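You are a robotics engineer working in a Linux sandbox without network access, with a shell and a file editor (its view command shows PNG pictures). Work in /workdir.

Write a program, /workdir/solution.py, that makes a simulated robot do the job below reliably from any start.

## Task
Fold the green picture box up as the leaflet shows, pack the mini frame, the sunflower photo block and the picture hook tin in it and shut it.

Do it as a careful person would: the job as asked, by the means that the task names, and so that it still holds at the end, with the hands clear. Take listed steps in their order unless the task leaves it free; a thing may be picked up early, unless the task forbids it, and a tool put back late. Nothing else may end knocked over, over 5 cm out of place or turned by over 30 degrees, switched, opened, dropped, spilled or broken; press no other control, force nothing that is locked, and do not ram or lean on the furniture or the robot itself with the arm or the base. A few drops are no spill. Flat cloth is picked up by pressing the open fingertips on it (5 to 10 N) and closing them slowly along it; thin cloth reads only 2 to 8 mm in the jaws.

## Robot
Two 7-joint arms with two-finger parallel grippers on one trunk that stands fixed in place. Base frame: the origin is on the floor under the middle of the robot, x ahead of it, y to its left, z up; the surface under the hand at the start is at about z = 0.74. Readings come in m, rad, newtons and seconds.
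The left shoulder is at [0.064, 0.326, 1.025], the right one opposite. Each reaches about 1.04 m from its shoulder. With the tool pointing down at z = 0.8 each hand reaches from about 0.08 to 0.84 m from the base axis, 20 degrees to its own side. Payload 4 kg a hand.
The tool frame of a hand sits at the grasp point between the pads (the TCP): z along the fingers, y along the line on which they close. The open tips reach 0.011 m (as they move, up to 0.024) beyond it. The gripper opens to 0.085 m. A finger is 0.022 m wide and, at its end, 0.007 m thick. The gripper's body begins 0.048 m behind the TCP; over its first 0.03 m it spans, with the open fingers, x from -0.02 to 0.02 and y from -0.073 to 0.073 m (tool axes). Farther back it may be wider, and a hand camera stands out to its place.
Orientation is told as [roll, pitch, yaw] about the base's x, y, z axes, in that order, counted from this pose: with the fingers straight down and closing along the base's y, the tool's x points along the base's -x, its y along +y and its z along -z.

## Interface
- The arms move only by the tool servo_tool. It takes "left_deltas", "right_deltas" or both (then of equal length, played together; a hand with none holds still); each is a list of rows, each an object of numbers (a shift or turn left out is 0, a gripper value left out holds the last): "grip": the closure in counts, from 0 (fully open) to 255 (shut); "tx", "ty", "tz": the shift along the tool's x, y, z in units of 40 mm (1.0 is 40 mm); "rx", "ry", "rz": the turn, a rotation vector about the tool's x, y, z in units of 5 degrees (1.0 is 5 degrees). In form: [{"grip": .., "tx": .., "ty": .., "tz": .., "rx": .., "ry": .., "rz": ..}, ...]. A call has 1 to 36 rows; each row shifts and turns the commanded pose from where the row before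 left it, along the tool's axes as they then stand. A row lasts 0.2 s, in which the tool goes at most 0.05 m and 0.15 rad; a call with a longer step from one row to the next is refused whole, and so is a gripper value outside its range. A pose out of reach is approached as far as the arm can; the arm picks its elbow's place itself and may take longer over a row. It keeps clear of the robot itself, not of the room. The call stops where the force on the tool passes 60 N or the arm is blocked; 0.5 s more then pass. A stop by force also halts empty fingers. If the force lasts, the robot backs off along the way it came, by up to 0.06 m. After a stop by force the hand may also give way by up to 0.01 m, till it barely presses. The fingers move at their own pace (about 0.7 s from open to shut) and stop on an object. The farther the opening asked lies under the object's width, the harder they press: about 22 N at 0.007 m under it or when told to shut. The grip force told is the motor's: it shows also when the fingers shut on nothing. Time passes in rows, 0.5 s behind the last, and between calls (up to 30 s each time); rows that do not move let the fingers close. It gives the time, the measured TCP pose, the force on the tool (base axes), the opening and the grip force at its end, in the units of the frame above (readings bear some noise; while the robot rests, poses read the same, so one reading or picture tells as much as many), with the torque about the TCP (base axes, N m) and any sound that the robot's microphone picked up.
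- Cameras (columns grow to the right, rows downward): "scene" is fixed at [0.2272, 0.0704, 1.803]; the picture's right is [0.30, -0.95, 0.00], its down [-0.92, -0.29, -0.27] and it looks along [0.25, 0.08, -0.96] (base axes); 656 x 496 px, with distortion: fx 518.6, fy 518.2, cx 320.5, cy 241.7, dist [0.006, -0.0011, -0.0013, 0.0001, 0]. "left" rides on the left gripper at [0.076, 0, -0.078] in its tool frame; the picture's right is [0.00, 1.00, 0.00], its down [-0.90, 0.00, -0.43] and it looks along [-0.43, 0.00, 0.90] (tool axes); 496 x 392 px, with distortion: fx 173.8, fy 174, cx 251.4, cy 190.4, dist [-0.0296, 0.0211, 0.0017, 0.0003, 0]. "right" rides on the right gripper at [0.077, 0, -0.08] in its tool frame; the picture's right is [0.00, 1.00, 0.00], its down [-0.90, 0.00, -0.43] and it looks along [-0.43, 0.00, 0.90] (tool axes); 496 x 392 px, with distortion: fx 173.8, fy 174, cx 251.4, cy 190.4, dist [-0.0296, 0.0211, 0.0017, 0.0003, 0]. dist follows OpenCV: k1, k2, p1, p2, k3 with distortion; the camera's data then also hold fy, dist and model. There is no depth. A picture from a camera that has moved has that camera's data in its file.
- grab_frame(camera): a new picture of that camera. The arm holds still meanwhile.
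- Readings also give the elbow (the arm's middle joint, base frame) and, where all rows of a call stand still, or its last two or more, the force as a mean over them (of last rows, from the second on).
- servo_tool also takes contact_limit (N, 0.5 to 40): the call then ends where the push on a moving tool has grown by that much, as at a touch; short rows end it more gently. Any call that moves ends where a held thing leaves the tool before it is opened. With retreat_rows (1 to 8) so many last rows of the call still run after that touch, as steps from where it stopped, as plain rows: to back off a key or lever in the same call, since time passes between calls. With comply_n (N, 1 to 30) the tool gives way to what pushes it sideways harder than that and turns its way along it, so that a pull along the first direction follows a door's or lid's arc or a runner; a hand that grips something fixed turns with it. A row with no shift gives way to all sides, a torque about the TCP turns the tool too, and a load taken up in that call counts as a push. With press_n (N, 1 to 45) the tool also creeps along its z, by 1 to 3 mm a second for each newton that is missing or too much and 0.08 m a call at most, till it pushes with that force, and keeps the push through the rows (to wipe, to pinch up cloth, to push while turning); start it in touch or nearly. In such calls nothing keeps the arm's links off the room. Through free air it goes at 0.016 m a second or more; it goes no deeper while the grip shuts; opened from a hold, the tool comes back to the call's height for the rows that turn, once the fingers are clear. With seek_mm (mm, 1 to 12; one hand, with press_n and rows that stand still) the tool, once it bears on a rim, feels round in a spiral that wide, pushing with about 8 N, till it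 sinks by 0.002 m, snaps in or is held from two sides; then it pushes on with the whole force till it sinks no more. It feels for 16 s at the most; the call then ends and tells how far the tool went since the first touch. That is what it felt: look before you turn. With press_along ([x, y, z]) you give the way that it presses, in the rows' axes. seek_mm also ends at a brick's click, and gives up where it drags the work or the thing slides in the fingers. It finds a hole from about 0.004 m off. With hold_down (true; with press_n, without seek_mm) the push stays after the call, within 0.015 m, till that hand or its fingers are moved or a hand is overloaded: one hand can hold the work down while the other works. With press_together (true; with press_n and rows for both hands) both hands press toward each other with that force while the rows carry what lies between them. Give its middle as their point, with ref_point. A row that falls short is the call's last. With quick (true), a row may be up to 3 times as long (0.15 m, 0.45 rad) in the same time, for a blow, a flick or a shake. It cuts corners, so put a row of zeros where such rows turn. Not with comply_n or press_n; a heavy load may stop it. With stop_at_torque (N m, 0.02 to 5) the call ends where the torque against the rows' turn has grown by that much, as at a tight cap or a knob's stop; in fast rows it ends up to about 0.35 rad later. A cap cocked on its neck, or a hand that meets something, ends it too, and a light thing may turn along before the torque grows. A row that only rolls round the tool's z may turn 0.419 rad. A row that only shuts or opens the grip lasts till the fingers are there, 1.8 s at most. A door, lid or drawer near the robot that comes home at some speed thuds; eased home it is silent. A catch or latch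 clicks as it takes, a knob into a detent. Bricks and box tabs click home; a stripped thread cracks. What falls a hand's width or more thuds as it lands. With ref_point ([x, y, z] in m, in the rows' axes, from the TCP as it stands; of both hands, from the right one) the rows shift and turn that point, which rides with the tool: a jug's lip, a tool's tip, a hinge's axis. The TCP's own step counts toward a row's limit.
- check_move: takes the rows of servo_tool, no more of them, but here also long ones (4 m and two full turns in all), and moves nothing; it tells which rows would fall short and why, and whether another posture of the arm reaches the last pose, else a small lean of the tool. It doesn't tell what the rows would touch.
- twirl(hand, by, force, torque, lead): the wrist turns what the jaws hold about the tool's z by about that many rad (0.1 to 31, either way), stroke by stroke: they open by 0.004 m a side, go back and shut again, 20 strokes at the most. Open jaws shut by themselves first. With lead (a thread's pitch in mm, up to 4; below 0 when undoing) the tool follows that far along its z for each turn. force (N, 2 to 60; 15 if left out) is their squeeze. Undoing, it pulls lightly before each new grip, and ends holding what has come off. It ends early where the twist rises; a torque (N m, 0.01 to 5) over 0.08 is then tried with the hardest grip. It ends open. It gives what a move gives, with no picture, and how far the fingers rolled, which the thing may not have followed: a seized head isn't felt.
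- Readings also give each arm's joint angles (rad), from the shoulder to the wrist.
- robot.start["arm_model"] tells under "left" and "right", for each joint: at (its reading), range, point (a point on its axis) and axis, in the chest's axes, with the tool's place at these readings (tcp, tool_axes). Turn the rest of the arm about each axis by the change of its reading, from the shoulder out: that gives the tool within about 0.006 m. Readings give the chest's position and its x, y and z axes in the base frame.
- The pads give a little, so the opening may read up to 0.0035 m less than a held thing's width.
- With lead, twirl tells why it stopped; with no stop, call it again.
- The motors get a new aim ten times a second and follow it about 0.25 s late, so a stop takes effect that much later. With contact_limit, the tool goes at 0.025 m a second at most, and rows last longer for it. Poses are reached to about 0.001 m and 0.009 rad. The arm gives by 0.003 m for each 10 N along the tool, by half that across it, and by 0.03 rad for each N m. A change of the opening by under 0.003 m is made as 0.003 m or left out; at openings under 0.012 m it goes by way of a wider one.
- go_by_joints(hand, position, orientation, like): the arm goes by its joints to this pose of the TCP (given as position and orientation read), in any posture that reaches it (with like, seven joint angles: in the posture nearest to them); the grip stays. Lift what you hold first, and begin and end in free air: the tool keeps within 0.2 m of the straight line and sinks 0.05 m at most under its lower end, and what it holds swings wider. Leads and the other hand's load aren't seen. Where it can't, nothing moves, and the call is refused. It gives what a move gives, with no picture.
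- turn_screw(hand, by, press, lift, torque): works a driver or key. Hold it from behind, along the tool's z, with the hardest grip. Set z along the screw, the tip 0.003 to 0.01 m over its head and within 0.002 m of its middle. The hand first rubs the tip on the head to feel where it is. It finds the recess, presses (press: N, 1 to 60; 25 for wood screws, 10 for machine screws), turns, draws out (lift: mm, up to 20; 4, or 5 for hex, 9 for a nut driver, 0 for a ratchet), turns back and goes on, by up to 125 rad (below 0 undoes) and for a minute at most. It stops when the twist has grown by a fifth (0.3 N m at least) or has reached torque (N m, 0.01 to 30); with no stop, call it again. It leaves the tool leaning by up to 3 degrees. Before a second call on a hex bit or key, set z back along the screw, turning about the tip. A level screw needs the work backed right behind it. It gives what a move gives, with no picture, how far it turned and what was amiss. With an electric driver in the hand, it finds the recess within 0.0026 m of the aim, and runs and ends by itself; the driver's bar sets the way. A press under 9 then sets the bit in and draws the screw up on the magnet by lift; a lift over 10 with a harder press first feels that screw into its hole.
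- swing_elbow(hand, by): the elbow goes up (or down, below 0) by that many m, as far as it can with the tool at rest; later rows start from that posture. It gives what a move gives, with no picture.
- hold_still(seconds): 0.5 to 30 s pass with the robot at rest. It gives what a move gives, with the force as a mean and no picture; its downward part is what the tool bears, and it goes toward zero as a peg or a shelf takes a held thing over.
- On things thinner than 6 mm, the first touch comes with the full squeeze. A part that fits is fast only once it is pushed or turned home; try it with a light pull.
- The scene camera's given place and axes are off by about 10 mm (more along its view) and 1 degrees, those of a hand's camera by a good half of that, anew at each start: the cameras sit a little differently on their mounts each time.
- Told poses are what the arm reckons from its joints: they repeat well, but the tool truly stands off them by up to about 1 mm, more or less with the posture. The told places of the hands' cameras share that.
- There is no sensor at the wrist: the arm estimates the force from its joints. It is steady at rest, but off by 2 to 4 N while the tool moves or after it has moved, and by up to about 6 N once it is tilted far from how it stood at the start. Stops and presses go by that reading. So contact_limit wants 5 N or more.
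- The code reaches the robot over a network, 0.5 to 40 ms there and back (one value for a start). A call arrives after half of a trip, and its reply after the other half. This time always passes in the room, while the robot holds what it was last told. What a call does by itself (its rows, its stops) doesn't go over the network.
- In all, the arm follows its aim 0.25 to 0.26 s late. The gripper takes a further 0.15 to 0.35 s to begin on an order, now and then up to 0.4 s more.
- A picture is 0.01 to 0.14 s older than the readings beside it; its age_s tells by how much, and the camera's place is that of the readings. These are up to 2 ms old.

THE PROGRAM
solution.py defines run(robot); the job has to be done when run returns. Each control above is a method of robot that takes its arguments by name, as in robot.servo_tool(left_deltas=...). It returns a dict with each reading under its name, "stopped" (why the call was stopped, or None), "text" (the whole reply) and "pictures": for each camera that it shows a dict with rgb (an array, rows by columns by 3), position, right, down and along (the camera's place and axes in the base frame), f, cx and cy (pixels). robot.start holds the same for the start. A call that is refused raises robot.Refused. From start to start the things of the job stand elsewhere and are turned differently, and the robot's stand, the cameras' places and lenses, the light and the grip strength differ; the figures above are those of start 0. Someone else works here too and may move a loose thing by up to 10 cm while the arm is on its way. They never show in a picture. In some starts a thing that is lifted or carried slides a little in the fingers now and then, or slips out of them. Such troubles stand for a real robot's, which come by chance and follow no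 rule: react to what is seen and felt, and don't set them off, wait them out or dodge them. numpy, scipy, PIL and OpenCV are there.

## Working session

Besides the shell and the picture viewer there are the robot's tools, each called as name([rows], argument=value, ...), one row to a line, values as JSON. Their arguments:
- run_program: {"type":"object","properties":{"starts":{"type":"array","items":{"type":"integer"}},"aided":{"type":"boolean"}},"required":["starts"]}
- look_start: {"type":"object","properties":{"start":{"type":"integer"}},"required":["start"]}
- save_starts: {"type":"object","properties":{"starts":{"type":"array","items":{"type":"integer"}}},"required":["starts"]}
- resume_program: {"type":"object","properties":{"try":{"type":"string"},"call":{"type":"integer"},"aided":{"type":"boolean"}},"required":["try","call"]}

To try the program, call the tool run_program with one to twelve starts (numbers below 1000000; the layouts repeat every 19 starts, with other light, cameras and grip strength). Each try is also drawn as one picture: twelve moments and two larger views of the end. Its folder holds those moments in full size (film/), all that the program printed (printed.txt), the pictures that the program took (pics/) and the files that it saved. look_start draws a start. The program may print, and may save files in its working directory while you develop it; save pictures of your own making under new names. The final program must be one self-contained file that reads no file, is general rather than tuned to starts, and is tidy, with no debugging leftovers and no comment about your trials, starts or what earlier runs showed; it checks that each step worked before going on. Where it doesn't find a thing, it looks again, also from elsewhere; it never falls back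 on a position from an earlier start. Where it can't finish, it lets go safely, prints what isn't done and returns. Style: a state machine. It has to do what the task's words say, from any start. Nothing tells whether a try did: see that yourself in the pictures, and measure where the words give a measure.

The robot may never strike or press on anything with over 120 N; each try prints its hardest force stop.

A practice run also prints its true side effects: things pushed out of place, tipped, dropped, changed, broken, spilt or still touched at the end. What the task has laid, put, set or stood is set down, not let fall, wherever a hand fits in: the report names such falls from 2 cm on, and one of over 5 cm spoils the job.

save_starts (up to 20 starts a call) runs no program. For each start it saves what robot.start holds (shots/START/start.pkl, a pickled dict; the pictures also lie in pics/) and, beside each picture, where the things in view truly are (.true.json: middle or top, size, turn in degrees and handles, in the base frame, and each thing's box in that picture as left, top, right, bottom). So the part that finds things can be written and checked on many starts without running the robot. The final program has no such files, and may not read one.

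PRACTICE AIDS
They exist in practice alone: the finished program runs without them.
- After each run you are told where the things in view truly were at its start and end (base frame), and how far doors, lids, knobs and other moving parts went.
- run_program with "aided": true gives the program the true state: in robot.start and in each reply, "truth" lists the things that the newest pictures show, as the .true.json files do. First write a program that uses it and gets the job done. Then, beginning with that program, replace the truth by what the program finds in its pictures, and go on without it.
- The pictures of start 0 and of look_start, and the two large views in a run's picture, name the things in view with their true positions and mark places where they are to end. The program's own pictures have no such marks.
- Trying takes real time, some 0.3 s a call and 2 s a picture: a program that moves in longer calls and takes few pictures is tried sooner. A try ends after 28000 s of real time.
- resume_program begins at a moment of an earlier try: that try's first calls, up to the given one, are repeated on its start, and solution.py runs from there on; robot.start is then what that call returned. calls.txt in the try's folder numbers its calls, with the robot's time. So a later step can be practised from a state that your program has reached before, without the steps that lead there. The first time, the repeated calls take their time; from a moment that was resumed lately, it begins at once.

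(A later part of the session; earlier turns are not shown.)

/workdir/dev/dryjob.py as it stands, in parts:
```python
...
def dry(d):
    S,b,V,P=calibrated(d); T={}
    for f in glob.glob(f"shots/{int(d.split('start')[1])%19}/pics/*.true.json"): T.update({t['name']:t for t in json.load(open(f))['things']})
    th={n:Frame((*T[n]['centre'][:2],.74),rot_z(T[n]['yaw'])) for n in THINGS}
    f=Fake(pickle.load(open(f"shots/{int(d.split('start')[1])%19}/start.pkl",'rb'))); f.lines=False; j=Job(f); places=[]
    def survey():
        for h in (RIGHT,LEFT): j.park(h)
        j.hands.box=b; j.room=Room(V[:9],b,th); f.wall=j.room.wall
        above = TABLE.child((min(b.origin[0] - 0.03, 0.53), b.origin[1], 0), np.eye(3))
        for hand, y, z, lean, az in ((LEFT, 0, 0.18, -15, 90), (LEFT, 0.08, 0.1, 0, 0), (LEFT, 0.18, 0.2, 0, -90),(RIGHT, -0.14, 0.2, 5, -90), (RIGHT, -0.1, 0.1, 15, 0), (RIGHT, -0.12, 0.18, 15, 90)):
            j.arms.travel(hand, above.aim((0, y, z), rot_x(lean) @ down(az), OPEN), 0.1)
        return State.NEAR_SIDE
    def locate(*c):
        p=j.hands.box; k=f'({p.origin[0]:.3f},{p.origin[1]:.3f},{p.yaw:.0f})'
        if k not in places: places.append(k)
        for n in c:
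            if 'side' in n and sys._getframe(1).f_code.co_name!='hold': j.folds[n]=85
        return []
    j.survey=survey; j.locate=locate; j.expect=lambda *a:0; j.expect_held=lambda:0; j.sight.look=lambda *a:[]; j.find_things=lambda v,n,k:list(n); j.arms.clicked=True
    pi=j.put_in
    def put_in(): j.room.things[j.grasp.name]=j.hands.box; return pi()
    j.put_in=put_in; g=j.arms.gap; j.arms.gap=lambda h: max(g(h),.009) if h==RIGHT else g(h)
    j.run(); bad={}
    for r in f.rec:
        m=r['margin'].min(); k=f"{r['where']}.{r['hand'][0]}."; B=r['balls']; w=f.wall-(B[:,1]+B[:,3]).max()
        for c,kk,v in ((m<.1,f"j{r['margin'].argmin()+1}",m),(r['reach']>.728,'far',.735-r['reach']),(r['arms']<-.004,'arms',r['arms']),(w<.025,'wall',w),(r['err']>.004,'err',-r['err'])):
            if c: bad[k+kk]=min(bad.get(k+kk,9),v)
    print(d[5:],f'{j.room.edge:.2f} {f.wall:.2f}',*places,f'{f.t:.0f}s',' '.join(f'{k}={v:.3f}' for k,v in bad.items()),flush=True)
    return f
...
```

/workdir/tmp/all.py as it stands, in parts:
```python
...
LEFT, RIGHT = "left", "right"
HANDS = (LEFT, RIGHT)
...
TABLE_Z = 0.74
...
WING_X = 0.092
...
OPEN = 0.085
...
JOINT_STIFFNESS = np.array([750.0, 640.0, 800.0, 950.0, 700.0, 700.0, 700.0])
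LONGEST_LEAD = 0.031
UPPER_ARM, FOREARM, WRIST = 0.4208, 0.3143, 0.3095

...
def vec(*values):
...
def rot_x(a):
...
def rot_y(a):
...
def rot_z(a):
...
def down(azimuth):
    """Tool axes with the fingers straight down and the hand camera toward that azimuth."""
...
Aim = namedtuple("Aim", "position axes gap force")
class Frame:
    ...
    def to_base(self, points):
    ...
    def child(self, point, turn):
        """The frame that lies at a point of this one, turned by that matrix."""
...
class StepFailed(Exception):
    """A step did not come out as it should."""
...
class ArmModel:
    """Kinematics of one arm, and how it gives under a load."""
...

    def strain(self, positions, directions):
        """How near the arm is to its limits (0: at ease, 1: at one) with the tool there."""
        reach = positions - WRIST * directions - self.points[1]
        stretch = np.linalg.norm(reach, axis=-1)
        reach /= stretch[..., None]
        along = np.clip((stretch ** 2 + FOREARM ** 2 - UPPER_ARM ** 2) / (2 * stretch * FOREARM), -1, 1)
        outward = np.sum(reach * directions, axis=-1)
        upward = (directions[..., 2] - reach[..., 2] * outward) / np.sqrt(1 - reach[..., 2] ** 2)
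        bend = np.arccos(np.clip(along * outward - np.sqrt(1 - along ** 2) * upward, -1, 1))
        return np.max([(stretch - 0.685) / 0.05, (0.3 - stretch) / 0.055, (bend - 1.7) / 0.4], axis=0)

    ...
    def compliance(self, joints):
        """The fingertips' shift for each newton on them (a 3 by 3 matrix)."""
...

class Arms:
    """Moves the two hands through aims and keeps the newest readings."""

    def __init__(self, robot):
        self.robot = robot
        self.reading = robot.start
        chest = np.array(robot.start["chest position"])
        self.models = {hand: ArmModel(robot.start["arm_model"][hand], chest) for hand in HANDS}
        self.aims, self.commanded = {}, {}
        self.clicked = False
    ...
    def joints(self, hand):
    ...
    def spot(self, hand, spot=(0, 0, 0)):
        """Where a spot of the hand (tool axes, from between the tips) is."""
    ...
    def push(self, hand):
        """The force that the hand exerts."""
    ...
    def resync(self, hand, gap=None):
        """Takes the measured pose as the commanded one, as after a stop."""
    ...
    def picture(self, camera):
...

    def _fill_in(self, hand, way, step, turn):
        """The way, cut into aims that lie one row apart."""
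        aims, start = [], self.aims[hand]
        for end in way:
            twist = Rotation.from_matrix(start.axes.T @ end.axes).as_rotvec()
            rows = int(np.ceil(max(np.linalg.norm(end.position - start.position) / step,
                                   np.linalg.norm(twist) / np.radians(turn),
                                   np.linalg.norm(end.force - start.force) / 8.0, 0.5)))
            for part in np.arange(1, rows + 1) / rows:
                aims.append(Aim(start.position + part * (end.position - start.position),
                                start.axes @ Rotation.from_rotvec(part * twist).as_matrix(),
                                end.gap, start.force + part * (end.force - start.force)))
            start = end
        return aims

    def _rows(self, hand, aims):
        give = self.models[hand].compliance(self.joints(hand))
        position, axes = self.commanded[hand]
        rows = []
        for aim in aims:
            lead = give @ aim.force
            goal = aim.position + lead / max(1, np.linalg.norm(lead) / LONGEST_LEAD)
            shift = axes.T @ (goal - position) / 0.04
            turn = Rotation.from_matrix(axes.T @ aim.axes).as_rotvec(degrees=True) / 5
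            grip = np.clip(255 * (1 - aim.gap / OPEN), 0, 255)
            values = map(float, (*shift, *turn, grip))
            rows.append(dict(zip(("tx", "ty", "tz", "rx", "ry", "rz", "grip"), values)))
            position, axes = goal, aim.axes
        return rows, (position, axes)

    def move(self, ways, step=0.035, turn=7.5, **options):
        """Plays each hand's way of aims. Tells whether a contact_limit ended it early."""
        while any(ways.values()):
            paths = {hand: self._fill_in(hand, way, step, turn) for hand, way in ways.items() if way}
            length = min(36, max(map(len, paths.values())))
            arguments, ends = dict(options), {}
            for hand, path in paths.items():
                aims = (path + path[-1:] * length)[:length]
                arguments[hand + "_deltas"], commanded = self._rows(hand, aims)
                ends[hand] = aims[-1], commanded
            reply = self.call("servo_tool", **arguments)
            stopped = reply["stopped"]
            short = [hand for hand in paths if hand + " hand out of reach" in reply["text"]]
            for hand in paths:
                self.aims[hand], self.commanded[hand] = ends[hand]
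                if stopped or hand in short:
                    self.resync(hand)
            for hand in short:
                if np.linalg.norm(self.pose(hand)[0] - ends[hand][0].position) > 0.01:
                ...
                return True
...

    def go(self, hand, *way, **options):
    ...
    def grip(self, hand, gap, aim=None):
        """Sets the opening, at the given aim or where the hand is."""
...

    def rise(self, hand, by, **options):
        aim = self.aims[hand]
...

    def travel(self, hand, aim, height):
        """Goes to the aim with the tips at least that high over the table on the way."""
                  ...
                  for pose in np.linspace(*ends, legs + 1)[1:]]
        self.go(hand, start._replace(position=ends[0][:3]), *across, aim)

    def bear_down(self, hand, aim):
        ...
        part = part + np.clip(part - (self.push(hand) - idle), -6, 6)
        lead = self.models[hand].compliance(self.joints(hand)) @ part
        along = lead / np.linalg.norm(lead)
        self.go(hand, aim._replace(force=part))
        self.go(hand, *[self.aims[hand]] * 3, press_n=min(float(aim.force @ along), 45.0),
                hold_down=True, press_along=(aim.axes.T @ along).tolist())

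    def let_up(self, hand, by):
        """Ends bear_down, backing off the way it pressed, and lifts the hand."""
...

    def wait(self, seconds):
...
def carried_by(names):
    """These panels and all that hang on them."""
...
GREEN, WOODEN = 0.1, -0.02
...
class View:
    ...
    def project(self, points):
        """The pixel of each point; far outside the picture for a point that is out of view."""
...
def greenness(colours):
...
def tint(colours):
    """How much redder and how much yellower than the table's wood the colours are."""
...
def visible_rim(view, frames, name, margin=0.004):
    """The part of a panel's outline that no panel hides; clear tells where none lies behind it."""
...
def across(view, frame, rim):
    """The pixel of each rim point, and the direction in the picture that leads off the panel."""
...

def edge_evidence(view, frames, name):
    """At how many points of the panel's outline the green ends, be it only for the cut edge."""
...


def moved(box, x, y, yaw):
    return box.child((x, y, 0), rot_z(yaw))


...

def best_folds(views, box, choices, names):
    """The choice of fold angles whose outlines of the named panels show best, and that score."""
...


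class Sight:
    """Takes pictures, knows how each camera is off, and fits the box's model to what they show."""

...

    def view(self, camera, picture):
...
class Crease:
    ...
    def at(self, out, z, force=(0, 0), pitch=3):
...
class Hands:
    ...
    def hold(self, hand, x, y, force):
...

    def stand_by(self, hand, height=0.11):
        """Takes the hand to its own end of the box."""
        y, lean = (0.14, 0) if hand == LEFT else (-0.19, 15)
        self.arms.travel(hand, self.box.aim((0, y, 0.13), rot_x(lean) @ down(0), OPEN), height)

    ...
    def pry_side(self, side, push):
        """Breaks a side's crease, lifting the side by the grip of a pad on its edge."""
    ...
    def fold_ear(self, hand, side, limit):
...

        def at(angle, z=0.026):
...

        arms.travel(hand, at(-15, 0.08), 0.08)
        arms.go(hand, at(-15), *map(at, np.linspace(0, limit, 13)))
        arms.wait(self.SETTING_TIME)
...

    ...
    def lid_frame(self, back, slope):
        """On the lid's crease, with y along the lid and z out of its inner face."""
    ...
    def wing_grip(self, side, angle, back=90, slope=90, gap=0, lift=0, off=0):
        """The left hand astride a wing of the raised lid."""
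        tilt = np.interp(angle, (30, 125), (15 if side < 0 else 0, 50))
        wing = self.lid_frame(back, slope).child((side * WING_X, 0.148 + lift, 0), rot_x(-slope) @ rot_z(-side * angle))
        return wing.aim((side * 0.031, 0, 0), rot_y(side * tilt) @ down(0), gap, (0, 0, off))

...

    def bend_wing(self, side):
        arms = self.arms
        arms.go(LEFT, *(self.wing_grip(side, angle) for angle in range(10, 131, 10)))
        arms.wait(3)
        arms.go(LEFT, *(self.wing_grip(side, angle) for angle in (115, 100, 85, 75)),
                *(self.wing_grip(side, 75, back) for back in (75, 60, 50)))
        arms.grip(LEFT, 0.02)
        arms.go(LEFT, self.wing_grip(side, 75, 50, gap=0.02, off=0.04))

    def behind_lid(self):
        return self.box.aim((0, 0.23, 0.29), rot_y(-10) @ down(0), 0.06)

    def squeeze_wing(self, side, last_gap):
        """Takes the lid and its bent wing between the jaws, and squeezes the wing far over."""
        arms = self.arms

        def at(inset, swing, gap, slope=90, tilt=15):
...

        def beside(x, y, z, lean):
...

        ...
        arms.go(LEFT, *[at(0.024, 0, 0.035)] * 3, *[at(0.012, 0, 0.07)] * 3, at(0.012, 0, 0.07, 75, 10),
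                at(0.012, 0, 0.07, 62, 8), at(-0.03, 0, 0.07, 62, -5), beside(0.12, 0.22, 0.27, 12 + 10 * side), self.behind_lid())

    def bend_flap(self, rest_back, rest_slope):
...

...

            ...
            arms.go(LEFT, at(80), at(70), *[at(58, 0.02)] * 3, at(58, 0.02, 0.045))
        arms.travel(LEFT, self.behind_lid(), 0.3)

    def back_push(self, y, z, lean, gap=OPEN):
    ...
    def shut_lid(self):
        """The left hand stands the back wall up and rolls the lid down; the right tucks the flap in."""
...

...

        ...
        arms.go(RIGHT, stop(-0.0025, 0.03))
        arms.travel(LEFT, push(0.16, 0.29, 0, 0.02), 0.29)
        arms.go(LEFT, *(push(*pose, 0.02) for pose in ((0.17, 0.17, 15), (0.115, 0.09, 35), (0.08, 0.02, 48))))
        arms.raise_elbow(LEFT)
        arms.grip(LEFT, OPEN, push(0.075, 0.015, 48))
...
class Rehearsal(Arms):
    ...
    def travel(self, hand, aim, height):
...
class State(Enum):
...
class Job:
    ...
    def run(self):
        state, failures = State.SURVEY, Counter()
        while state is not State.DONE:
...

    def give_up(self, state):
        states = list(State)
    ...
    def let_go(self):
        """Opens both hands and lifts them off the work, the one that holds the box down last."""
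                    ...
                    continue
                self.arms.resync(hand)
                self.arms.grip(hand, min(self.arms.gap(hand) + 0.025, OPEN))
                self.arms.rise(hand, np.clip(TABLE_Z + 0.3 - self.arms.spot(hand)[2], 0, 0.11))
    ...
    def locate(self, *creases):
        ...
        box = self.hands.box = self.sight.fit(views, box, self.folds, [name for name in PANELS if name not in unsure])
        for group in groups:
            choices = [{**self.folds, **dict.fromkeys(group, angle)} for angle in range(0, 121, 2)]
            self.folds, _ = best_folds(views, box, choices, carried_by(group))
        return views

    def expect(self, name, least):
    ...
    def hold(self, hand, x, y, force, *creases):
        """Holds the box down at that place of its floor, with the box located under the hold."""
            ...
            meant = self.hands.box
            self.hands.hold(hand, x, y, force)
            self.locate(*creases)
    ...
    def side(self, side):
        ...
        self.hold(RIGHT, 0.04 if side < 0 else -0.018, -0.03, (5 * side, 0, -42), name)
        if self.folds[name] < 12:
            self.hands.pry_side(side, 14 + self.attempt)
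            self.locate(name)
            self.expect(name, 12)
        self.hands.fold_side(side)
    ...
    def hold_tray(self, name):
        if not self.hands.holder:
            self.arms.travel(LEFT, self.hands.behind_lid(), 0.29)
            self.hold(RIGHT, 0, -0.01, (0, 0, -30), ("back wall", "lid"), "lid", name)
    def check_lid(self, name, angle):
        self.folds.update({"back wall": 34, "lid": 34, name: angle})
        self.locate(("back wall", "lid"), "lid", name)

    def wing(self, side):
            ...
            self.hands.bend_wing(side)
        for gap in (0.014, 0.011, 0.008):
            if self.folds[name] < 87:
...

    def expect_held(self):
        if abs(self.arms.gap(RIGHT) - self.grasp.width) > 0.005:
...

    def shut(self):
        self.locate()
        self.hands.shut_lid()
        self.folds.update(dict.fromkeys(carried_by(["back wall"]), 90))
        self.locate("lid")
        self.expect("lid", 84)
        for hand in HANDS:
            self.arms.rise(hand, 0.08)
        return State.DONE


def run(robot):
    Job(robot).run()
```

View /workdir/tmp/a.png

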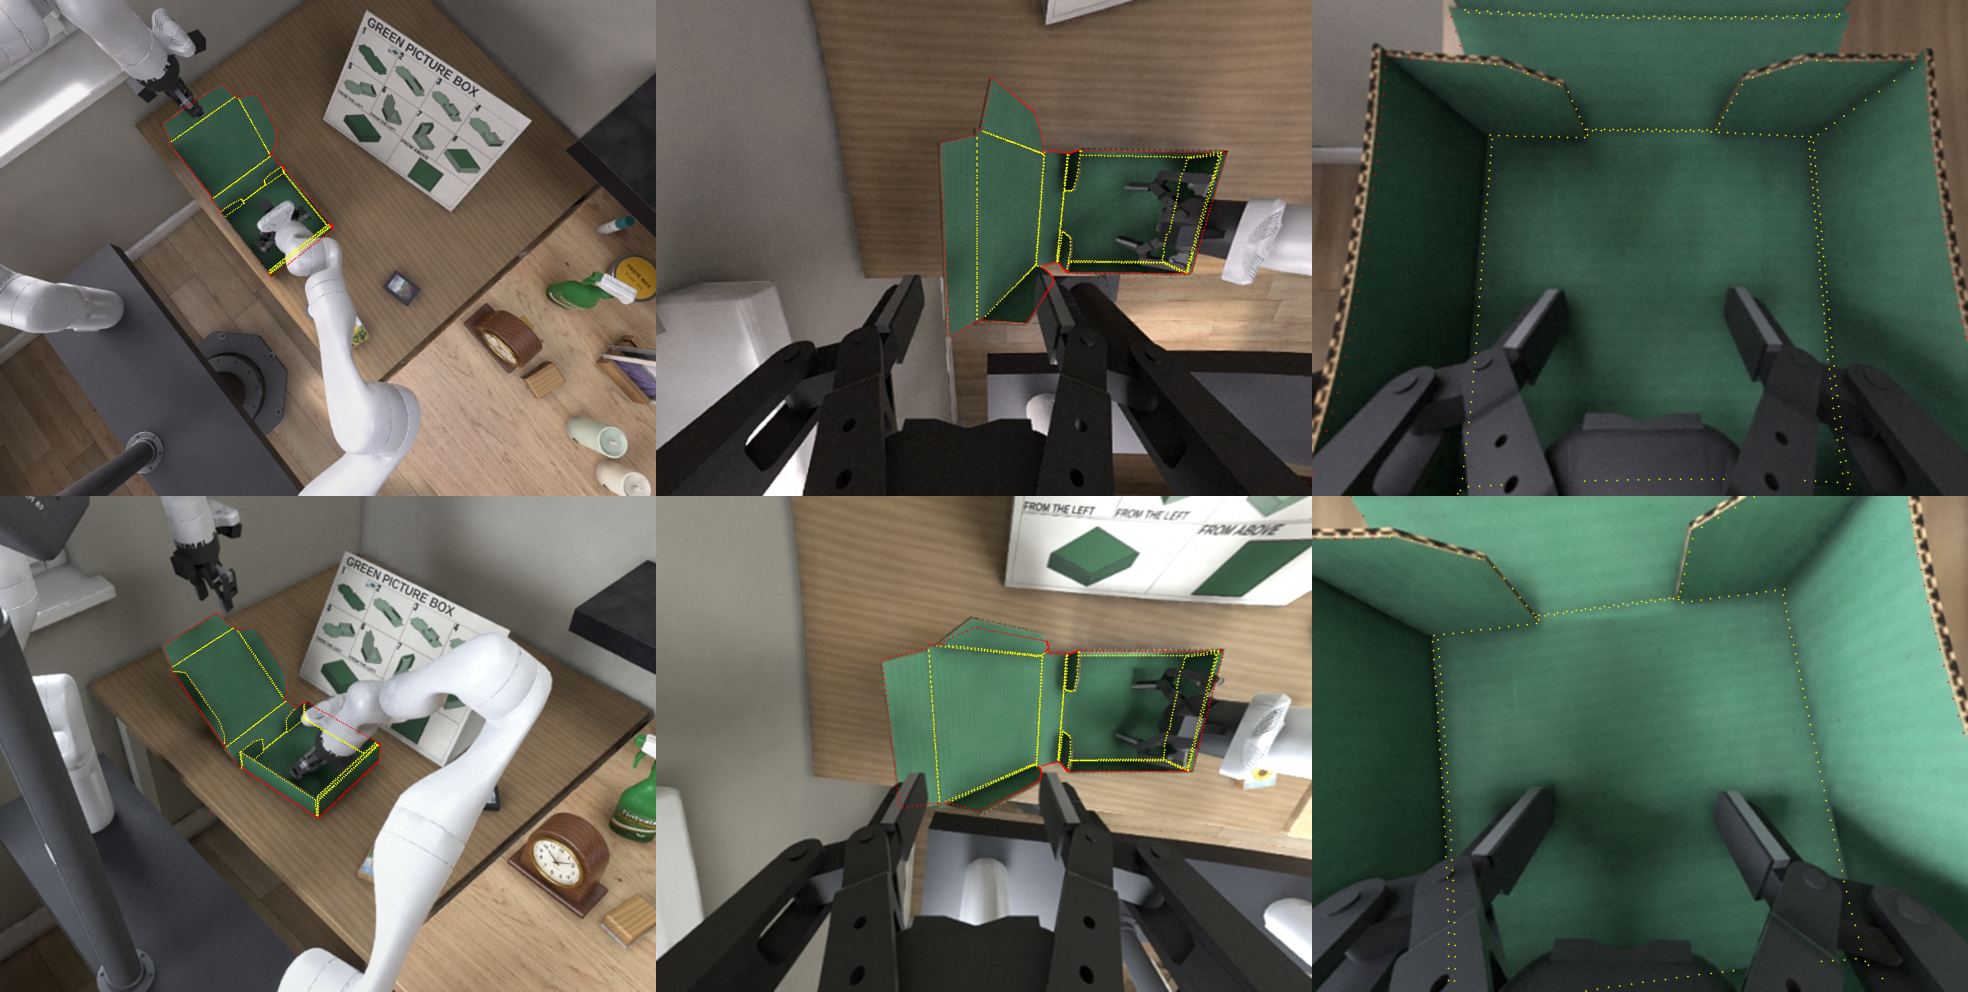

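```bash
cd /workdir && cat > tmp/h.py <<'EOF'
exec(open('/workdir/dev/lib.py').read())
for d in sorted(glob.glob('runs/'+sys.argv[1]+'*')):
    LOG=pickle.load(open(d+'/log.pkl','rb')); st=pickle.load(open(f"shots/{int(d.split('start')[1])%19}/start.pkl",'rb'))
    M={h:ArmModel(st['arm_model'][h],np.array(st['chest position'])) for h in HANDS}; n=0
    for i,(c,r,cmd,a,w) in enumerate(LOG):
        if 'press_n' in a and n<4:
            n+=1; h=LEFT if 'left_deltas' in a else RIGHT; C=M[h].compliance(np.array(r[h+'_joint angles'])); al=cmd[h][1]@np.array(a['press_along']); f=np.linalg.solve(C,al); k=a['press_n']/(f@al)
            print(d[5:],c,h,f"press {a['press_n']:.0f} lead {k*1000:.0f}",al,'F',-np.array(r[h+'_force']),'next',-np.array(LOG[i+1][1][h+'_force']),(r['stopped'] or '')[:60])
EOF
python3 tmp/h.py 054; grep -A14 "== NEAR_SIDE try 0" runs/054_start5/trace.txt | cut -c1-200; grep -A12 "== PLACE_BLANK try 0" runs/054_start12/trace.txt | cut -c1-250;  sed -n '/^108 /,/^123 /p' runs/054_start14/trace.txt | cut -c1-200
```

```text
054_start0 22 right press 38 lead 46 [-0.53 -0.12 -0.84] F [ -9.8  -0.  -30.1] next [-10.8  -0.  -35.2] 
054_start0 51 right press 37 lead 38 [-0.15 -0.43 -0.89] F [ -1.2  -5.8 -31.6] next [ -1.9  -7.6 -35.8] 
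054_start0 92 left press 35 lead 19 [-0.47  0.25 -0.84] F [ -3.4   7.3 -34.9] next [ -2.4   6.8 -37.3] 
054_start0 163 right press 26 lead 30 [-0.39 -0.28 -0.87] F [ -4.6  -4.4 -24. ] next [ -3.6  -3.3 -25.5] 
054_start12 22 right press 39 lead 51 [-0.46 -0.08 -0.88] F [ -8.   -2.1 -30.2] next [ -8.7  -2.4 -37.4] 
054_start12 66 right press 37 lead 41 [-0.14 -0.43 -0.89] F [ -1.8  -9.8 -30.6] next [ -2.3 -10.  -34.8] 
054_start12 107 left press 37 lead 18 [-0.46  0.11 -0.88] F [ -4.6   5.4 -35.8] next [ -4.1   5.2 -37.6] 
054_start12 181 right press 27 lead 29 [-0.3  -0.32 -0.9 ] F [ -3.6  -4.2 -25.1] next [ -4.1  -5.3 -25.8] 
054_start14 22 right press 36 lead 31 [-0.58 -0.21 -0.79] F [ -9.7  -3.8 -31.1] next [-10.2  -3.  -35.5] 
054_start14 56 right press 35 lead 22 [-0.12 -0.54 -0.83] F [  2.1  -7.1 -33.7] next [  1.4  -7.7 -35. ] 
054_start14 97 left press 33 lead 12 [-0.51  0.32 -0.79] F [ -2.6   7.2 -34.7] next [ -1.8   7.7 -35.4] 
054_start14 119 left press 35 lead 11 [-0.44  0.32 -0.84] F [ -2.1   6.6 -37.5] next [ -1.2   6.1 -37.6] 
054_start4 22 right press 39 lead 57 [-0.43 -0.14 -0.89] F [ 3.1  0.7 -1.2] next [ 1.7  0.6 -2.4] stopped in row 3 (right hand): the arm was blocked; the comm
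054_start4 30 right press 40 lead 58 [-0.4  -0.18 -0.9 ] F [ 2.2  0.1 -1.4] next [ 2.2  1.5 -1. ] stopped in row 3 (right hand): the arm was blocked; the comm
054_start4 39 right press 40 lead 58 [-0.36 -0.21 -0.91] F [ 1.3  0.2 -1.1] next [1.  0.4 0.4] stopped in row 3 (right hand): the arm was blocked; the comm
054_start4 47 right press 39 lead 57 [-0.51 -0.06 -0.86] F [ 3.8  1.9 -1.9] next [ 2.2  1.5 -1. ] stopped in row 3 (right hand): the arm was blocked; the comm
054_start5 22 right press 39 lead 52 [-0.46 -0.05 -0.88] F [-1.3 -1.  -1.7] next [-1.9 -0.6 -2. ] stopped in row 3 (right hand): the arm was blocked; the comm
054_start5 30 right press 39 lead 53 [-0.46 -0.09 -0.88] F [ 0.6  1.2 -2. ] next [ 0.1  0.9 -2. ] stopped in row 3 (right hand): the arm was blocked; the comm
054_start5 38 right press 39 lead 52 [-0.47 -0.06 -0.88] F [-2.6  1.1 -2.3] next [-2.2  1.7 -3.3] stopped in row 3 (right hand): the arm was blocked; the comm
054_start5 46 right press 39 lead 53 [-0.51 -0.03 -0.86] F [ 0.9  1.1 -3.1] next [-0.6 -0.  -1.9] stopped in row 3 (right hand): the arm was blocked; the comm
054_start9 22 right press 38 lead 40 [-0.38 -0.32 -0.87] F [ -8.9  -6.7 -31.6] next [ -7.5  -5.6 -36.5] 
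054_start9 57 right press 36 lead 24 [-0.05 -0.52 -0.85] F [ -0.   -8.1 -32.6] next [ -0.   -9.5 -33.7] 
054_start9 98 left press 30 lead 9 [-0.69  0.04 -0.72] F [ -4.7   5.2 -32.3] next [ -5.8   6.3 -35. ] 
054_start9 170 right press 25 lead 22 [-0.33 -0.41 -0.85] F [ -4.5  -5.3 -24.6] next [ -3.7  -5.2 -24.6] 
== NEAR_SIDE try 0 after call 18
19 60s hold:837  |r 44.9,-33.7,18.0 F-1,0,0 g85.3
20 61s hold:838  |r 42.3,-32.5,7.3 F-6,-4,-20 g86.1
21 62s hold:838  |r 42.2,-32.4,7.3 F-5,-1,-18 g86.1
22 64s hold:838  |r 40.9,-31.7,8.3 F-2,-1,-2 g86.1
   >> stops so far: 1  
   >> stopped in row 3 (right hand): the arm was blocked; the commanded pose is now the measured one  [0.253, 1.395, -0.894, 0.728, 0.541, 0.846, 0.799]
!! stopped in row 3 (right hand): the arm was blocked; the commanded pose is now the measured one
23 65s let_go:1310  |l -57.2,209.4,199.7 F-1,1,0 g85.3
   >> stops so far: 1  
24 66s let_go:1311  |l -58.1,210.0,300.2 F-0,-0,-0 g85.3
   >> stops so far: 1  
25 68s let_go:1310  |r 40.8,-31.6,8.1 F-2,-0,-2 g86.1
   >> stops so far: 1  
26 69s let_go:1311  |r 39.9,-31.2,116.4 F-1,-1,2 g85.3
== PLACE_BLANK try 0 after call 40
41 115s release:844  |r 46.2,-34.0,12.5 F-2,1,2 g85.1
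42 117s release:844  |r 47.6,-34.9,101.3 F-2,-1,1 g85.1
43 121s stand_by:849  |r 2.4,-177.0,129.9 F-3,0,1 g85.1
   >> right hand out of reach, approached as far as the arm can: row 13 (row 13: joint 4 at its end (1 is at the shoulder); short by 0.013 m and 0.105 rad)  [0.429, 1.346, -0.757, 0.086, 0.468, 1.686, 0.012]
!! the right hand does not reach
44 123s let_go:1310  |l -68.6,80.6,86.7 F-0,1,-0 g85.1
45 124s let_go:1311  |l -69.1,80.4,196.7 F-1,0,-2 g85.1
46 126s let_go:1310  |r 2.3,-176.5,129.5 F-2,-0,-0 g85.1
47 127s let_go:1311  |r 0.2,-176.3,147.0 F-2,1,-2 g85.1
   >> right hand out of reach, approached as far as the arm can: row 2 (row 2: joint 4 at its end (1 is at the shoulder); short by 0.01 m and 0.0 rad)  [0.449, 1.342, -0.754, 0.021, 0.469, 1.738, 0.021]
== PLACE_BLANK try 1 after call 47
48 128s stand_by:849  |r -1.2,-183.4,138.1 F-1,1,0 g85.1
108 LOC 0.4265,0.0928,-11.5 err 0.3,0.9,0.4 Fs=82/81 FF=86/86
109 268s fold_ear:893  |r -122.0,-133.3,73.7 F-1,1,0 g0.0
110 270s fold_ear:894 Ns=78 NF=-10 |r -128.0,-132.7,39.7 F-2,1,0 g0.0
   >> stops so far: 1, the hardest at 64 N  
   >> stopped in row 4 (right hand): the force on the tool passed its limit at 64 N (the readings are from after the stop); the commanded pose is now the measured one  [0.885, 0.49, -0.009, 2.26, -0.4
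!! stopped in row 4 (right hand): the force on the tool passed its limit at 64 N (the readings are from after the stop); the commanded pose is now the measured one
111 271s let_go:1310 Ns=84 NF=0 |r -128.7,-133.1,41.3 F1,1,1 g24.8
   >> stops so far: 1, the hardest at 64 N  
112 273s let_go:1311 NF=-7 |r -127.8,-132.6,151.4 F-1,1,1 g24.8
   >> stops so far: 1, the hardest at 64 N  
113 274s release:844  |l -2.8,42.4,7.4 F2,0,-3 g86.1
   >> stops so far: 1, the hardest at 64 N  
114 275s release:844  |l -2.8,42.0,97.0 F2,1,1 g85.1
   >> stops so far: 1, the hardest at 64 N  
== FRONT_EARS try 1 after call 114
115 279s stand_by:849  |r 1.7,-188.2,130.9 F1,0,0 g85.1
   >> stops so far: 1, the hardest at 64 N  
116 280s hold:837  |l 0.1,40.3,16.1 F2,0,-2 g85.1
   >> stops so far: 1, the hardest at 64 N  
117 282s hold:838  |l -0.6,40.8,7.7 F-2,4,-14 g85.8
   >> stops so far: 1, the hardest at 64 N  
118 283s hold:838  |l -0.8,40.9,7.5 F1,2,-18 g85.8
   >> stops so far: 1, the hardest at 64 N  
119 284s hold:838  |l -2.2,40.5,7.0 F-3,6,-38 g86.4
   >> stops so far: 1, the hardest at 64 N  
122 LOC 0.4259,0.0930,-11.6 err -0.3,0.9,0.4 fw=0/0 wt=0/-0 iw=0/-0
123 291s fold_ear:893  |r -122.6,-135.5,82.4 F-1,2,0 g0.0
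```

```bash
cd /workdir && cat > tmp/ed.py <<'EOF'
def sub(f,a,b,n=1):
    f='/workdir/src/'+[x for x in __import__('os').listdir('/workdir/src') if x.startswith(f)][0]; s=open(f).read(); assert s.count(a)==n,(s.count(a),a); open(f,'w').write(s.replace(a,b))
def cut(f,a,z,b):
    f='/workdir/src/'+[x for x in __import__('os').listdir('/workdir/src') if x.startswith(f)][0]; s=open(f).read(); assert s.count(a)==1,(s.count(a),a); i=s.index(a); j=s.index(z,i+1); open(f,'w').write(s[:i]+b+s[j:])
EOF
cat > tmp/e1.py <<'EOF'
exec(open('/workdir/tmp/ed.py').read())
cut('30','def edge_evidence','def moved','''def outlines(view, frames):
    """A mask of where the outlines of these panels lie in the picture."""
    mask = np.zeros(view.rgb.shape[:2], np.uint8)
    for name, frame in frames.items():
        rim = visible_rim(view, frames, name)
        along = 0.003 * np.cross(rim.normals, (0, 0, 1))
        strokes = view.project(frame.to_base(np.stack([rim.points - along, rim.points + along], axis=1)))
        cv2.polylines(mask, np.int32(strokes[(np.abs(strokes) < 1e3).all(axis=(1, 2))].round()), False, 1, 3)
    return mask


def edge_evidence(view, explained, frames, name):
    """How well the panel's outline shows. An edge counts for it unless another panel explains it."""
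    rim = visible_rim(view, frames, name)
    if not len(rim.points):
        return 0
    pixels, directions = across(view, frames[name], rim)
    distances = np.linalg.norm(frames[name].to_base(rim.points) - view.eye.origin, axis=1, keepdims=True)
    slack = directions * (2 + 0.0015 * view.picture["f"] / distances)
    pixels = np.float32(pixels[:, None] + np.linspace(-1, 1, 9)[:, None] * slack[:, None])
    colours = view.colours(pixels)
    green = greenness(colours)
    edge = np.clip((green[:, 0] - green.min(axis=1) - 0.06) / 0.12, 0, 1)
    card, wood = green[:, 0] > GREEN, np.hypot(*tint(colours[:, 0])) < 0.06
    own = ~cv2.remap(explained, pixels, None, cv2.INTER_NEAREST).any(axis=1)
    return np.nansum(card * edge * own - 0.5 * rim.clear * (card * (1 - edge) + wood))


''')
cut('30','def best_folds','class Sight','''def measure_folds(views, box, folds, groups):
    """The folds, with the angle that shows best for each group of creases."""
    unsure = carried_by(sum(groups, ()))
    sure = {name: frame for name, frame in panel_frames(box, folds).items() if name not in unsure}
    masked = [(view, outlines(view, sure)) for view in views]
    for group in groups:
        choices = [{**folds, **dict.fromkeys(group, angle)} for angle in range(0, 111, 2)]
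        scores = [sum(edge_evidence(view, mask, frames, name) for view, mask in masked for name in carried_by(group))
                  for frames in (panel_frames(box, choice) for choice in choices)]
        folds = choices[np.convolve(np.pad(scores, 1, "edge"), (1, 2, 1), "valid").argmax()]
    return folds


''')
cut('60','        for group in groups:\n            choices','        return views','        self.folds = measure_folds(views, box, self.folds, groups)\n')
# arms
sub('10','LONGEST_LEAD = 0.031\n','LONGEST_LEAD, LONGEST_CREEP = 0.031, 0.045\n')
cut('10','    def _fill_in','    def _rows','')
sub('10','class Arms:\n','''def fill_in(start, way, step, turn):
    """The way from the start on, cut into aims that lie one row apart."""
    aims = []
    for end in way:
        twist = Rotation.from_matrix(start.axes.T @ end.axes).as_rotvec()
        rows = int(np.ceil(max(np.linalg.norm(end.position - start.position) / step,
                               np.linalg.norm(twist) / np.radians(turn),
                               np.linalg.norm(end.force - start.force) / 8.0, 0.5)))
        for part in np.arange(1, rows + 1) / rows:
            aims.append(Aim(start.position + part * (end.position - start.position),
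                            start.axes @ Rotation.from_rotvec(part * twist).as_matrix(),
                            end.gap, start.force + part * (end.force - start.force)))
        start = end
    return aims


class Arms:
''')
sub('10','self._fill_in(hand, way, step, turn)','fill_in(self.aims[hand], way, step, turn)')
sub('10','    def strain(self','''    def within_reach(self, aim):
        """The aim, drawn toward the shoulder at its own height if the arm would fall short."""
        reach = aim.position - WRIST * aim.axes[:, 2] - self.points[1]
        share = min(np.sqrt(0.72 ** 2 - reach[2] ** 2) / np.hypot(*reach[:2]), 1)
        return aim._replace(position=aim.position - (1 - share) * reach * (1, 1, 0))

    def strain(self''')
cut('10','    def rise(self','    def travel','''    def rise(self, hand, by):
        """Lifts the hand into free air, where the measured pose tells the commanded one."""
        aim = self.aims[hand]._replace(force=np.zeros(3))
        self.go(hand, aim, self.models[hand].within_reach(aim._replace(position=aim.position + vec(0, 0, by))))
        self.resync(hand)

''')
sub('10','*across, aim)','*across, *fill_in(across[-1], [aim], 0.018, 7.5))')
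cut('10','        self.go(hand, *[self.aims[hand]] * 3, press_n','    def let_up','''        force = aim.force * min(1, LONGEST_CREEP / np.linalg.norm(give @ aim.force))
        self.go(hand, *[self.aims[hand]] * 3, press_n=float(force @ along), hold_down=True,
                press_along=(aim.axes.T @ along).tolist())

''')
sub('10','''        lead = self.models[hand].compliance(self.joints(hand)) @ part
        along = lead / np.linalg.norm(lead)
''','''        give = self.models[hand].compliance(self.joints(hand))
        along = give @ part / np.linalg.norm(give @ part)
''')
# hands
sub('50','        self.arms.travel(hand, self.box.aim((0, y, 0.13), rot_x(lean) @ down(0), OPEN), height)','''        aim = self.box.aim((0, y, 0.13), rot_x(lean) @ down(0), OPEN)
        self.arms.travel(hand, self.arms.models[hand].within_reach(aim), 0.11)''')
sub('50','def stand_by(self, hand, height=0.11)','def stand_by(self, hand)')
sub('50','''        arms.travel(hand, at(-15, 0.08), 0.08)
        arms.go(hand, at(-15), *map(at, np.linspace(0, limit, 13)))''','''        arms.travel(hand, at(-38), 0.08)
        arms.go(hand, at(-18), *map(at, np.linspace(0, limit, 13)))''')
sub('50','''        tilt = np.interp(angle, (30, 125), (15 if side < 0 else 0, 50))
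        wing = self.lid_frame(back, slope).child((side * WING_X, 0.148 + lift, 0), rot_x(-slope) @ rot_z(-side * angle))''','''        tilt = np.interp(angle, (30, 125), (15 if side < 0 else 0, 50))
        turn = rot_x(-90 if angle else -slope) @ rot_z(-side * angle)
        wing = self.lid_frame(back, slope).child((side * WING_X, 0.148 + lift, 0), turn)''')
cut('50','    def bend_wing','    def squeeze_wing','''    def bend_wing(self, side):
        """Bends the pinched wing in, and by it the crease between the lid and the back wall."""
        arms = self.arms
        arms.go(LEFT, *(self.wing_grip(side, angle) for angle in range(10, 131, 10)))
        arms.wait(3)
        arms.go(LEFT, *(self.wing_grip(side, angle) for angle in (115, 100, 85, 75)),
                *(self.wing_grip(side, 75, *pose) for pose in ((75, 90), (60, 90), (50, 93), (42, 97), (36, 100))))
        arms.wait(2)
        arms.go(LEFT, self.wing_grip(side, 75, 40, 92), self.wing_grip(side, 75, 42, 86))
        arms.grip(LEFT, 0.02)
        arms.go(LEFT, self.wing_grip(side, 75, 42, 86, gap=0.02, off=0.04))

    def over_lid(self, azimuth=0):
        return self.box.aim((0, 0.2, 0.31), rot_y(-10) @ down(azimuth), OPEN)

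''')
sub('50','beside(0.12, 0.22, 0.27, 12 + 10 * side), self.behind_lid())','beside(0.13, 0.22, 0.29, 12 + 10 * side), self.over_lid())')
sub('50','        arms.travel(LEFT, self.behind_lid(), 0.3)\n','')
cut('50','        arms.travel(LEFT, push(0.16, 0.29','        arms.raise_elbow','''        arms.travel(LEFT, push(0.25, 0.27, 0, 0.02), 0.3)
        arms.go(LEFT, *(push(*pose, 0.02) for pose in ((0.26, 0.12, 5), (0.215, 0.06, 17), (0.15, 0.03, 31), (0.08, 0.02, 48))),
                step=0.025)
''')
# job
sub('60','self.arms.travel(LEFT, self.hands.behind_lid(), 0.29)','self.arms.travel(LEFT, self.hands.over_lid(-90), 0.3)')
sub('60','''        self.folds.update({"back wall": 34, "lid": 34, name: angle})
''','''        self.arms.travel(LEFT, self.hands.over_lid(-90), 0.3)
        self.folds.update({"back wall": 34, "lid": 34, name: angle})
''')
cut('60','        state, failures = State.SURVEY','    def give_up','''        state, visits = State.SURVEY, Counter()
        while state is not State.DONE:
            self.attempt = visits[state, len(self.packed)]
            visits[state, len(self.packed)] += 1
            if self.attempt == self.TRIES:
                return self.give_up(state)
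            try:
                state = getattr(self, state.name.lower())()
            except (StepFailed, self.robot.Refused) as trouble:
                print(f"Could not {state.value}: {trouble}")
                self.let_go()
                if state in (State.PICK, State.PUT_IN):
                    state = State.CHOOSE
        print("The box is folded, packed and shut.")

''')
sub('60','''                self.arms.resync(hand)
                self.arms.grip''','''                if hand == RIGHT and self.holds_thing():
                    aim = self.arms.aims[hand]
                    drop = vec(0, 0, self.arms.spot(hand)[2] - TABLE_Z)
                    self.arms.go(hand, aim._replace(position=aim.position - drop), contact_limit=8)
                self.arms.grip''')
cut('60','    def expect_held','    def put_in','''    def holds_thing(self):
        gap = self.arms.gap(RIGHT)
        return self.grasp and abs(gap - self.grasp.width) < 0.005 and gap > self.arms.aims[RIGHT].gap + 0.002

    def expect_held(self):
        if not self.holds_thing():
            raise StepFailed(f"the {self.grasp.name} is not in the jaws")

''')
sub('60','self.hands.hold(hand, x, y, force)','self.hands.hold(hand, x, y, vec(*force) * 0.95 ** self.attempt)')
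sub('60','''        if self.folds[name] < 12:
            self.hands.pry_side(side, 14 + self.attempt)
            self.locate(name)
            self.expect(name, 12)''','''        if self.folds[name] < 12:
            self.hands.pry_side(side, 14 + self.attempt)
            self.locate(name)
            self.expect(name, 7)''')
sub('60','(0.014, 0.011, 0.008)','(0.012, 0.009, 0.007)')
cut('60','    def shut(self)','def run(robot)','''    def shut(self):
        self.locate()
        self.hands.shut_lid()
        self.folds.update(dict.fromkeys(carried_by(["back wall"]), 90))
        self.locate(("back wall", "lid"), "lid")
        self.expect("back wall", 80)
        self.expect("lid", 174 - self.folds["back wall"])
        for hand in HANDS:
            self.arms.rise(hand, 0.08)
        return State.DONE


''')
EOF
python3 tmp/e1.py && sed -i 's/j.expect_held=lambda:0;/j.expect_held=lambda:0; j.holds_thing=lambda:0;/' dev/dryjob.py && ls tmp/cal_* && time python3 dev/dryjob.py 053
```

```text
tmp/cal_053_start1.pkl
tmp/cal_053_start2.pkl
tmp/cal_053_start3.pkl
tmp/cal_053_start4.pkl
tmp/cal_053_start5.pkl
tmp/cal_053_start6.pkl
The box is folded, packed and shut.
053_start1 0.35 0.64 (0.507,0.149,-6) (0.507,0.134,-15) 601s roll_front<inner_wall.r.arms=-0.007
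The box is folded, packed and shut.
053_start2 0.30 0.64 (0.461,0.179,14) (0.497,0.179,5) (0.485,0.164,-4) (0.485,0.134,-16) 622s roll_front<inner_wall.r.arms=-0.006 bend_wing-1<wing-1.l.j6=0.098 squeeze_wing-1<wing-1.l.wall=-0.051
The box is folded, packed and shut.
053_start3 0.40 0.60 (0.533,0.105,3) (0.521,0.120,-3) (0.533,0.075,-3) 610s roll_front<inner_wall.r.arms=-0.006 bend_wing-1<wing-1.l.j6=0.030
The box is folded, packed and shut.
053_start4 0.35 0.75 (0.597,0.295,-7) (0.501,0.280,-13) (0.501,0.265,-4) (0.501,0.235,-13) 625s roll_front<inner_wall.r.arms=-0.009
The box is folded, packed and shut.
053_start5 0.45 0.70 (0.647,0.175,17) (0.587,0.190,-13) (0.563,0.190,5) (0.575,0.175,2) 622s roll_front<inner_wall.r.arms=-0.008 bend_wing-1<wing-1.l.j6=0.000 bend_wing-1<wing-1.l.err=-0.007
The box is folded, packed and shut.
053_start6 0.40 0.59 (0.627,0.140,10) (0.579,0.155,-8) (0.519,0.125,-2) (0.531,0.065,-2) 623s roll_front<inner_wall.r.arms=-0.007 bend_wing-1<wing-1.l.j6=0.024
real	1m1.516s
user	0m59.869s
sys	0m1.715s
```

```bash
cd /workdir && cat > tmp/d.py <<'EOF'
import sys; A=sys.argv[1:]; sys.argv=sys.argv[:1]
exec(open('dev/dryjob.py').read())
f=dry('runs/'+A[0]); last=None
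R=[r for r in f.rec if r['hand']==LEFT and any(k in r['where'] for k in A[2:])]
for r in R[::int(A[1])]: print(r['where'][:22],r['q'],r['p'],'elbow',r['balls'][6,:3],f"{r['reach']:.2f}")
EOF
python3 tmp/d.py 053_start2 12 hold_tray wing-1; python3 tmp/d.py 053_start5 5 bend_wing-1
```

```text
The box is folded, packed and shut.
053_start2 0.30 0.64 (0.461,0.179,14) (0.497,0.179,5) (0.485,0.164,-4) (0.485,0.134,-16) 622s roll_front<inner_wall.r.arms=-0.006 bend_wing-1<wing-1.l.j6=0.098 squeeze_wing-1<wing-1.l.wall=-0.051
hold_tray<wing-1 [-0.25  0.46 -0.38  1.78  0.2   0.95 -0.31] [0.48 0.32 0.91] elbow [0.24 0.38 1.4 ] 0.47
hold_tray<wing-1 [-0.44  0.28 -0.55  1.52  0.15  1.31  0.54] [0.49 0.34 1.06] elbow [0.16 0.38 1.43] 0.54
take_wing-1<wing-1 [-0.67  0.26 -0.71  1.64  0.17  1.15  1.47] [0.49 0.37 1.05] elbow [0.14 0.4  1.43] 0.50
take_wing-1<wing-1 [-0.65  0.39 -0.34  2.04  0.12  0.73  0.53] [0.4  0.45 0.87] elbow [0.18 0.43 1.41] 0.39
catch_edge<take_wing-1 [-0.57  0.67 -0.17  2.15  0.18  0.36  0.33] [0.38 0.47 0.75] elbow [0.28 0.47 1.36] 0.36
take_wing-1<wing-1 [-0.73  0.45 -0.37  2.07 -0.01  0.72  0.46] [0.38 0.43 0.85] elbow [0.19 0.46 1.4 ] 0.38
take_wing-1<wing-1 [-0.38  0.04 -0.46  2.35  0.04  0.5  -0.04] [0.37 0.31 0.92] elbow [0.07 0.34 1.45] 0.30
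take_wing-1<wing-1 [-0.43 -0.02 -0.43  2.3  -0.05  0.6   0.1 ] [0.37 0.32 0.94] elbow [0.05 0.33 1.45] 0.31
take_wing-1<wing-1 [-0.37 -0.07 -0.54  2.23 -0.02  0.72 -0.1 ] [0.36 0.27 0.97] elbow [0.03 0.32 1.44] 0.34
bend_wing-1<wing-1 [ 0.08  0.25 -0.74  2.06  0.69  1.12 -2.17] [0.38 0.24 0.96] elbow [0.16 0.33 1.43] 0.39
bend_wing-1<wing-1 [ 0.38  0.8  -0.38  1.35  0.55  1.86 -2.87] [0.42 0.23 0.96] elbow [0.34 0.22 1.32] 0.58
bend_wing-1<wing-1 [ 0.28  0.44 -0.63  1.87  0.71  1.4  -2.55] [0.39 0.23 0.96] elbow [0.23 0.29 1.41] 0.44
bend_wing-1<wing-1 [ 0.05  0.31 -0.66  2.05  0.72  1.14 -2.35] [0.39 0.28 0.95] elbow [0.19 0.33 1.43] 0.39
squeeze_wing-1<wing-1 [-0.34  0.29 -0.9   1.94  0.36  1.18 -1.09] [0.36 0.25 0.96] elbow [0.17 0.38 1.43] 0.42
squeeze_wing-1<wing-1 [-1.07  0.5  -1.08  2.01  0.41  1.05  0.07] [0.36 0.4  0.91] elbow [0.15 0.51 1.4 ] 0.40
squeeze_wing-1<wing-1 [-1.25  0.43 -1.47  2.11  0.43  0.87  0.5 ] [0.38 0.32 0.95] elbow [0.1  0.49 1.41] 0.37
squeeze_wing-1<wing-1 [-1.07  0.12 -1.27  2.17  0.23  0.68 -0.16] [0.4  0.29 0.96] elbow [0.07 0.37 1.44] 0.35
squeeze_wing-1<wing-1 [-0.94  0.17 -1.18  2.14  0.3   0.69 -0.35] [0.41 0.29 0.96] elbow [0.09 0.39 1.44] 0.36
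squeeze_wing-1<wing-1 [-1.23  0.3  -1.24  1.81  0.2   1.29  0.02] [0.37 0.39 1.02] elbow [0.09 0.44 1.43] 0.46
check_lid<wing-1 [-0.98  0.49 -1.36  1.58  0.54  1.3   0.44] [0.5  0.36 1.06] elbow [0.16 0.49 1.4 ] 0.52
The box is folded, packed and shut.
053_start5 0.45 0.70 (0.647,0.175,17) (0.587,0.190,-13) (0.563,0.190,5) (0.575,0.175,2) 622s roll_front<inner_wall.r.arms=-0.008 bend_wing-1<wing-1.l.j6=0.000 bend_wing-1<wing-1.l.err=-0.007
bend_wing-1<wing-1 [ 0.03  0.09 -0.21  2.08  0.19  0.74 -0.54] [0.43 0.28 0.97] elbow [0.1  0.33 1.44] 0.38
bend_wing-1<wing-1 [ 0.19  0.17 -0.19  2.    0.33  0.86 -1.19] [0.43 0.26 0.97] elbow [0.13 0.32 1.44] 0.41
bend_wing-1<wing-1 [ 0.44  0.29 -0.13  1.9   0.54  1.04 -1.91] [0.44 0.25 0.96] elbow [0.17 0.28 1.43] 0.43
bend_wing-1<wing-1 [ 0.58  0.5  -0.03  1.65  0.53  1.34 -2.3 ] [0.46 0.24 0.96] elbow [0.23 0.22 1.39] 0.50
bend_wing-1<wing-1 [ 0.57  0.76  0.09  1.28  0.41  1.69 -2.49] [0.48 0.24 0.96] elbow [0.31 0.18 1.33] 0.59
bend_wing-1<wing-1 [ 0.46  1.    0.19  0.87  0.24  2.04 -2.63] [0.5  0.25 0.96] elbow [0.38 0.18 1.25] 0.67
bend_wing-1<wing-1 [ 0.58  0.76  0.1   1.28  0.4   1.69 -2.49] [0.48 0.24 0.96] elbow [0.31 0.18 1.33] 0.59
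bend_wing-1<wing-1 [ 0.58  0.5  -0.02  1.65  0.52  1.34 -2.3 ] [0.46 0.24 0.96] elbow [0.23 0.22 1.39] 0.50
bend_wing-1<wing-1 [ 0.61  0.53 -0.01  1.75  0.62  1.28 -2.32] [0.45 0.26 0.94] elbow [0.24 0.21 1.39] 0.48
bend_wing-1<wing-1 [ 0.44  0.38 -0.03  1.85  0.54  1.11 -2.16] [0.45 0.29 0.95] elbow [0.2  0.27 1.42] 0.45
bend_wing-1<wing-1 [ 0.47  0.34 -0.05  1.78  0.51  1.23 -2.14] [0.45 0.27 0.98] elbow [0.19 0.27 1.42] 0.47
```

```bash
cd /workdir && awk '/== SHUT try 1/{p=1} /== SHUT try 2/{p=0} p' runs/054_start0/trace.txt | grep -v "stops so far" | cut -c1-330 | head -24; grep -n -i "swing" runs/04[3-5]*/calls.txt | head -3; python3 - <<'EOF'
import pickle
L=pickle.load(open('/workdir/runs/054_start0/log.pkl','rb'))
for i,l in enumerate(L):
    if 'by' in l[3] and l[0]<330:
        for m in L[i-1:i+3]: print(m[0],m[1]['left_joint angles'],m[1]['left_elbow'],m[1]['left_position'],m[1]['left_orientation'])
EOF
```

```text
== SHUT try 1 after call 308
311 LOC 0.5326,0.2041,-0.3 err 0.6,0.2,0.4
312 701s shut_lid:1093  |r 1.5,-130.7,24.6 F-2,-1,-1 g85.0
313 702s shut_lid:1094 box=0.532,0.205,0.741,-1,0  |r 1.9,-114.5,23.6 F-2,-1,0 g85.0
314 704s shut_lid:1095 bw=9 |l -1.3,249.4,293.1 F0,-1,0 g20.3
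315 707s shut_lid:1096 bw=2 lid=14 |l 1.0,170.7,31.0 F0,-1,1 g20.3
316 708s shut_lid:1097  |l 0.8,170.8,30.9 F0,1,-0 g20.3
   >> left hand out of reach, approached as far as the arm can: row 1 [-0.55, 1.038, 0.012, 1.426, -0.726, 1.302, 1.004] 
317 709s shut_lid:1098 bw=0 lid=13 |l -0.8,147.3,46.8 F0,-1,-3 g84.6
318 712s shut_lid:1099 lid=12 |l 0.1,83.9,75.4 F5,-1,1 g85.0
319 716s shut_lid:1100  |l 0.2,66.1,57.2 F0,-1,0 g85.0
320 718s shut_lid:1101  |r 1.9,-128.5,60.1 F-1,-1,0 g85.0
321 720s shut_lid:1102  |r 1.3,-97.6,60.6 F-1,-0,0 g85.0
322 722s shut_lid:1103  |l -0.1,61.5,48.1 F1,-0,0 g85.0
323 724s shut_lid:1104  |r 1.4,-115.9,26.8 F-2,-1,0 g85.0
324 725s shut_lid:1105  |l -0.2,59.9,42.7 F2,-1,1 g85.0
325 734s shut_lid:1106 
326 736s shut_lid:1107  |l 0.4,69.8,160.6 F2,-1,-0 g85.0
327 737s shut_lid:1108  |r 1.8,-162.9,146.5 F-1,0,-0 g85.0
330 LOC 0.5331,0.2047,-0.6 err 1.1,-0.3,0.1 lid=88/12
!! the lid stands at 12.1 degrees only
331 740s let_go:1310  |l 0.4,69.8,160.2 F2,-1,-0 g85.0
332 742s let_go:1311  |l 0.2,69.6,270.2 F1,-0,-2 g85.0
333 743s let_go:1310  |r 2.3,-162.9,146.6 F-2,-1,-0 g85.0
315 [-0.681, 1.059, -0.223, 1.417, -0.548, 1.213, 0.874] [0.341, 0.565, 1.2321] [0.5356, 0.3939, 0.7871] [0.845, 0.007, 3.131]
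316 [-0.55, 1.038, 0.012, 1.426, -0.726, 1.302, 1.004] [0.3661, 0.5239, 1.2378] [0.5353, 0.3939, 0.7871] [0.843, 0.007, 3.133]
317 [-0.51, 0.997, -0.007, 1.508, -0.752, 1.241, 0.983] [0.3659, 0.507, 1.2529] [0.533, 0.3607, 0.7944] [0.839, -0.002, 3.141]
318 [-0.56, 1.108, -0.12, 1.497, -0.867, 1.377, 1.044] [0.3758, 0.5339, 1.2129] [0.5331, 0.2991, 0.82] [1.15, 0.0, 3.136]
```

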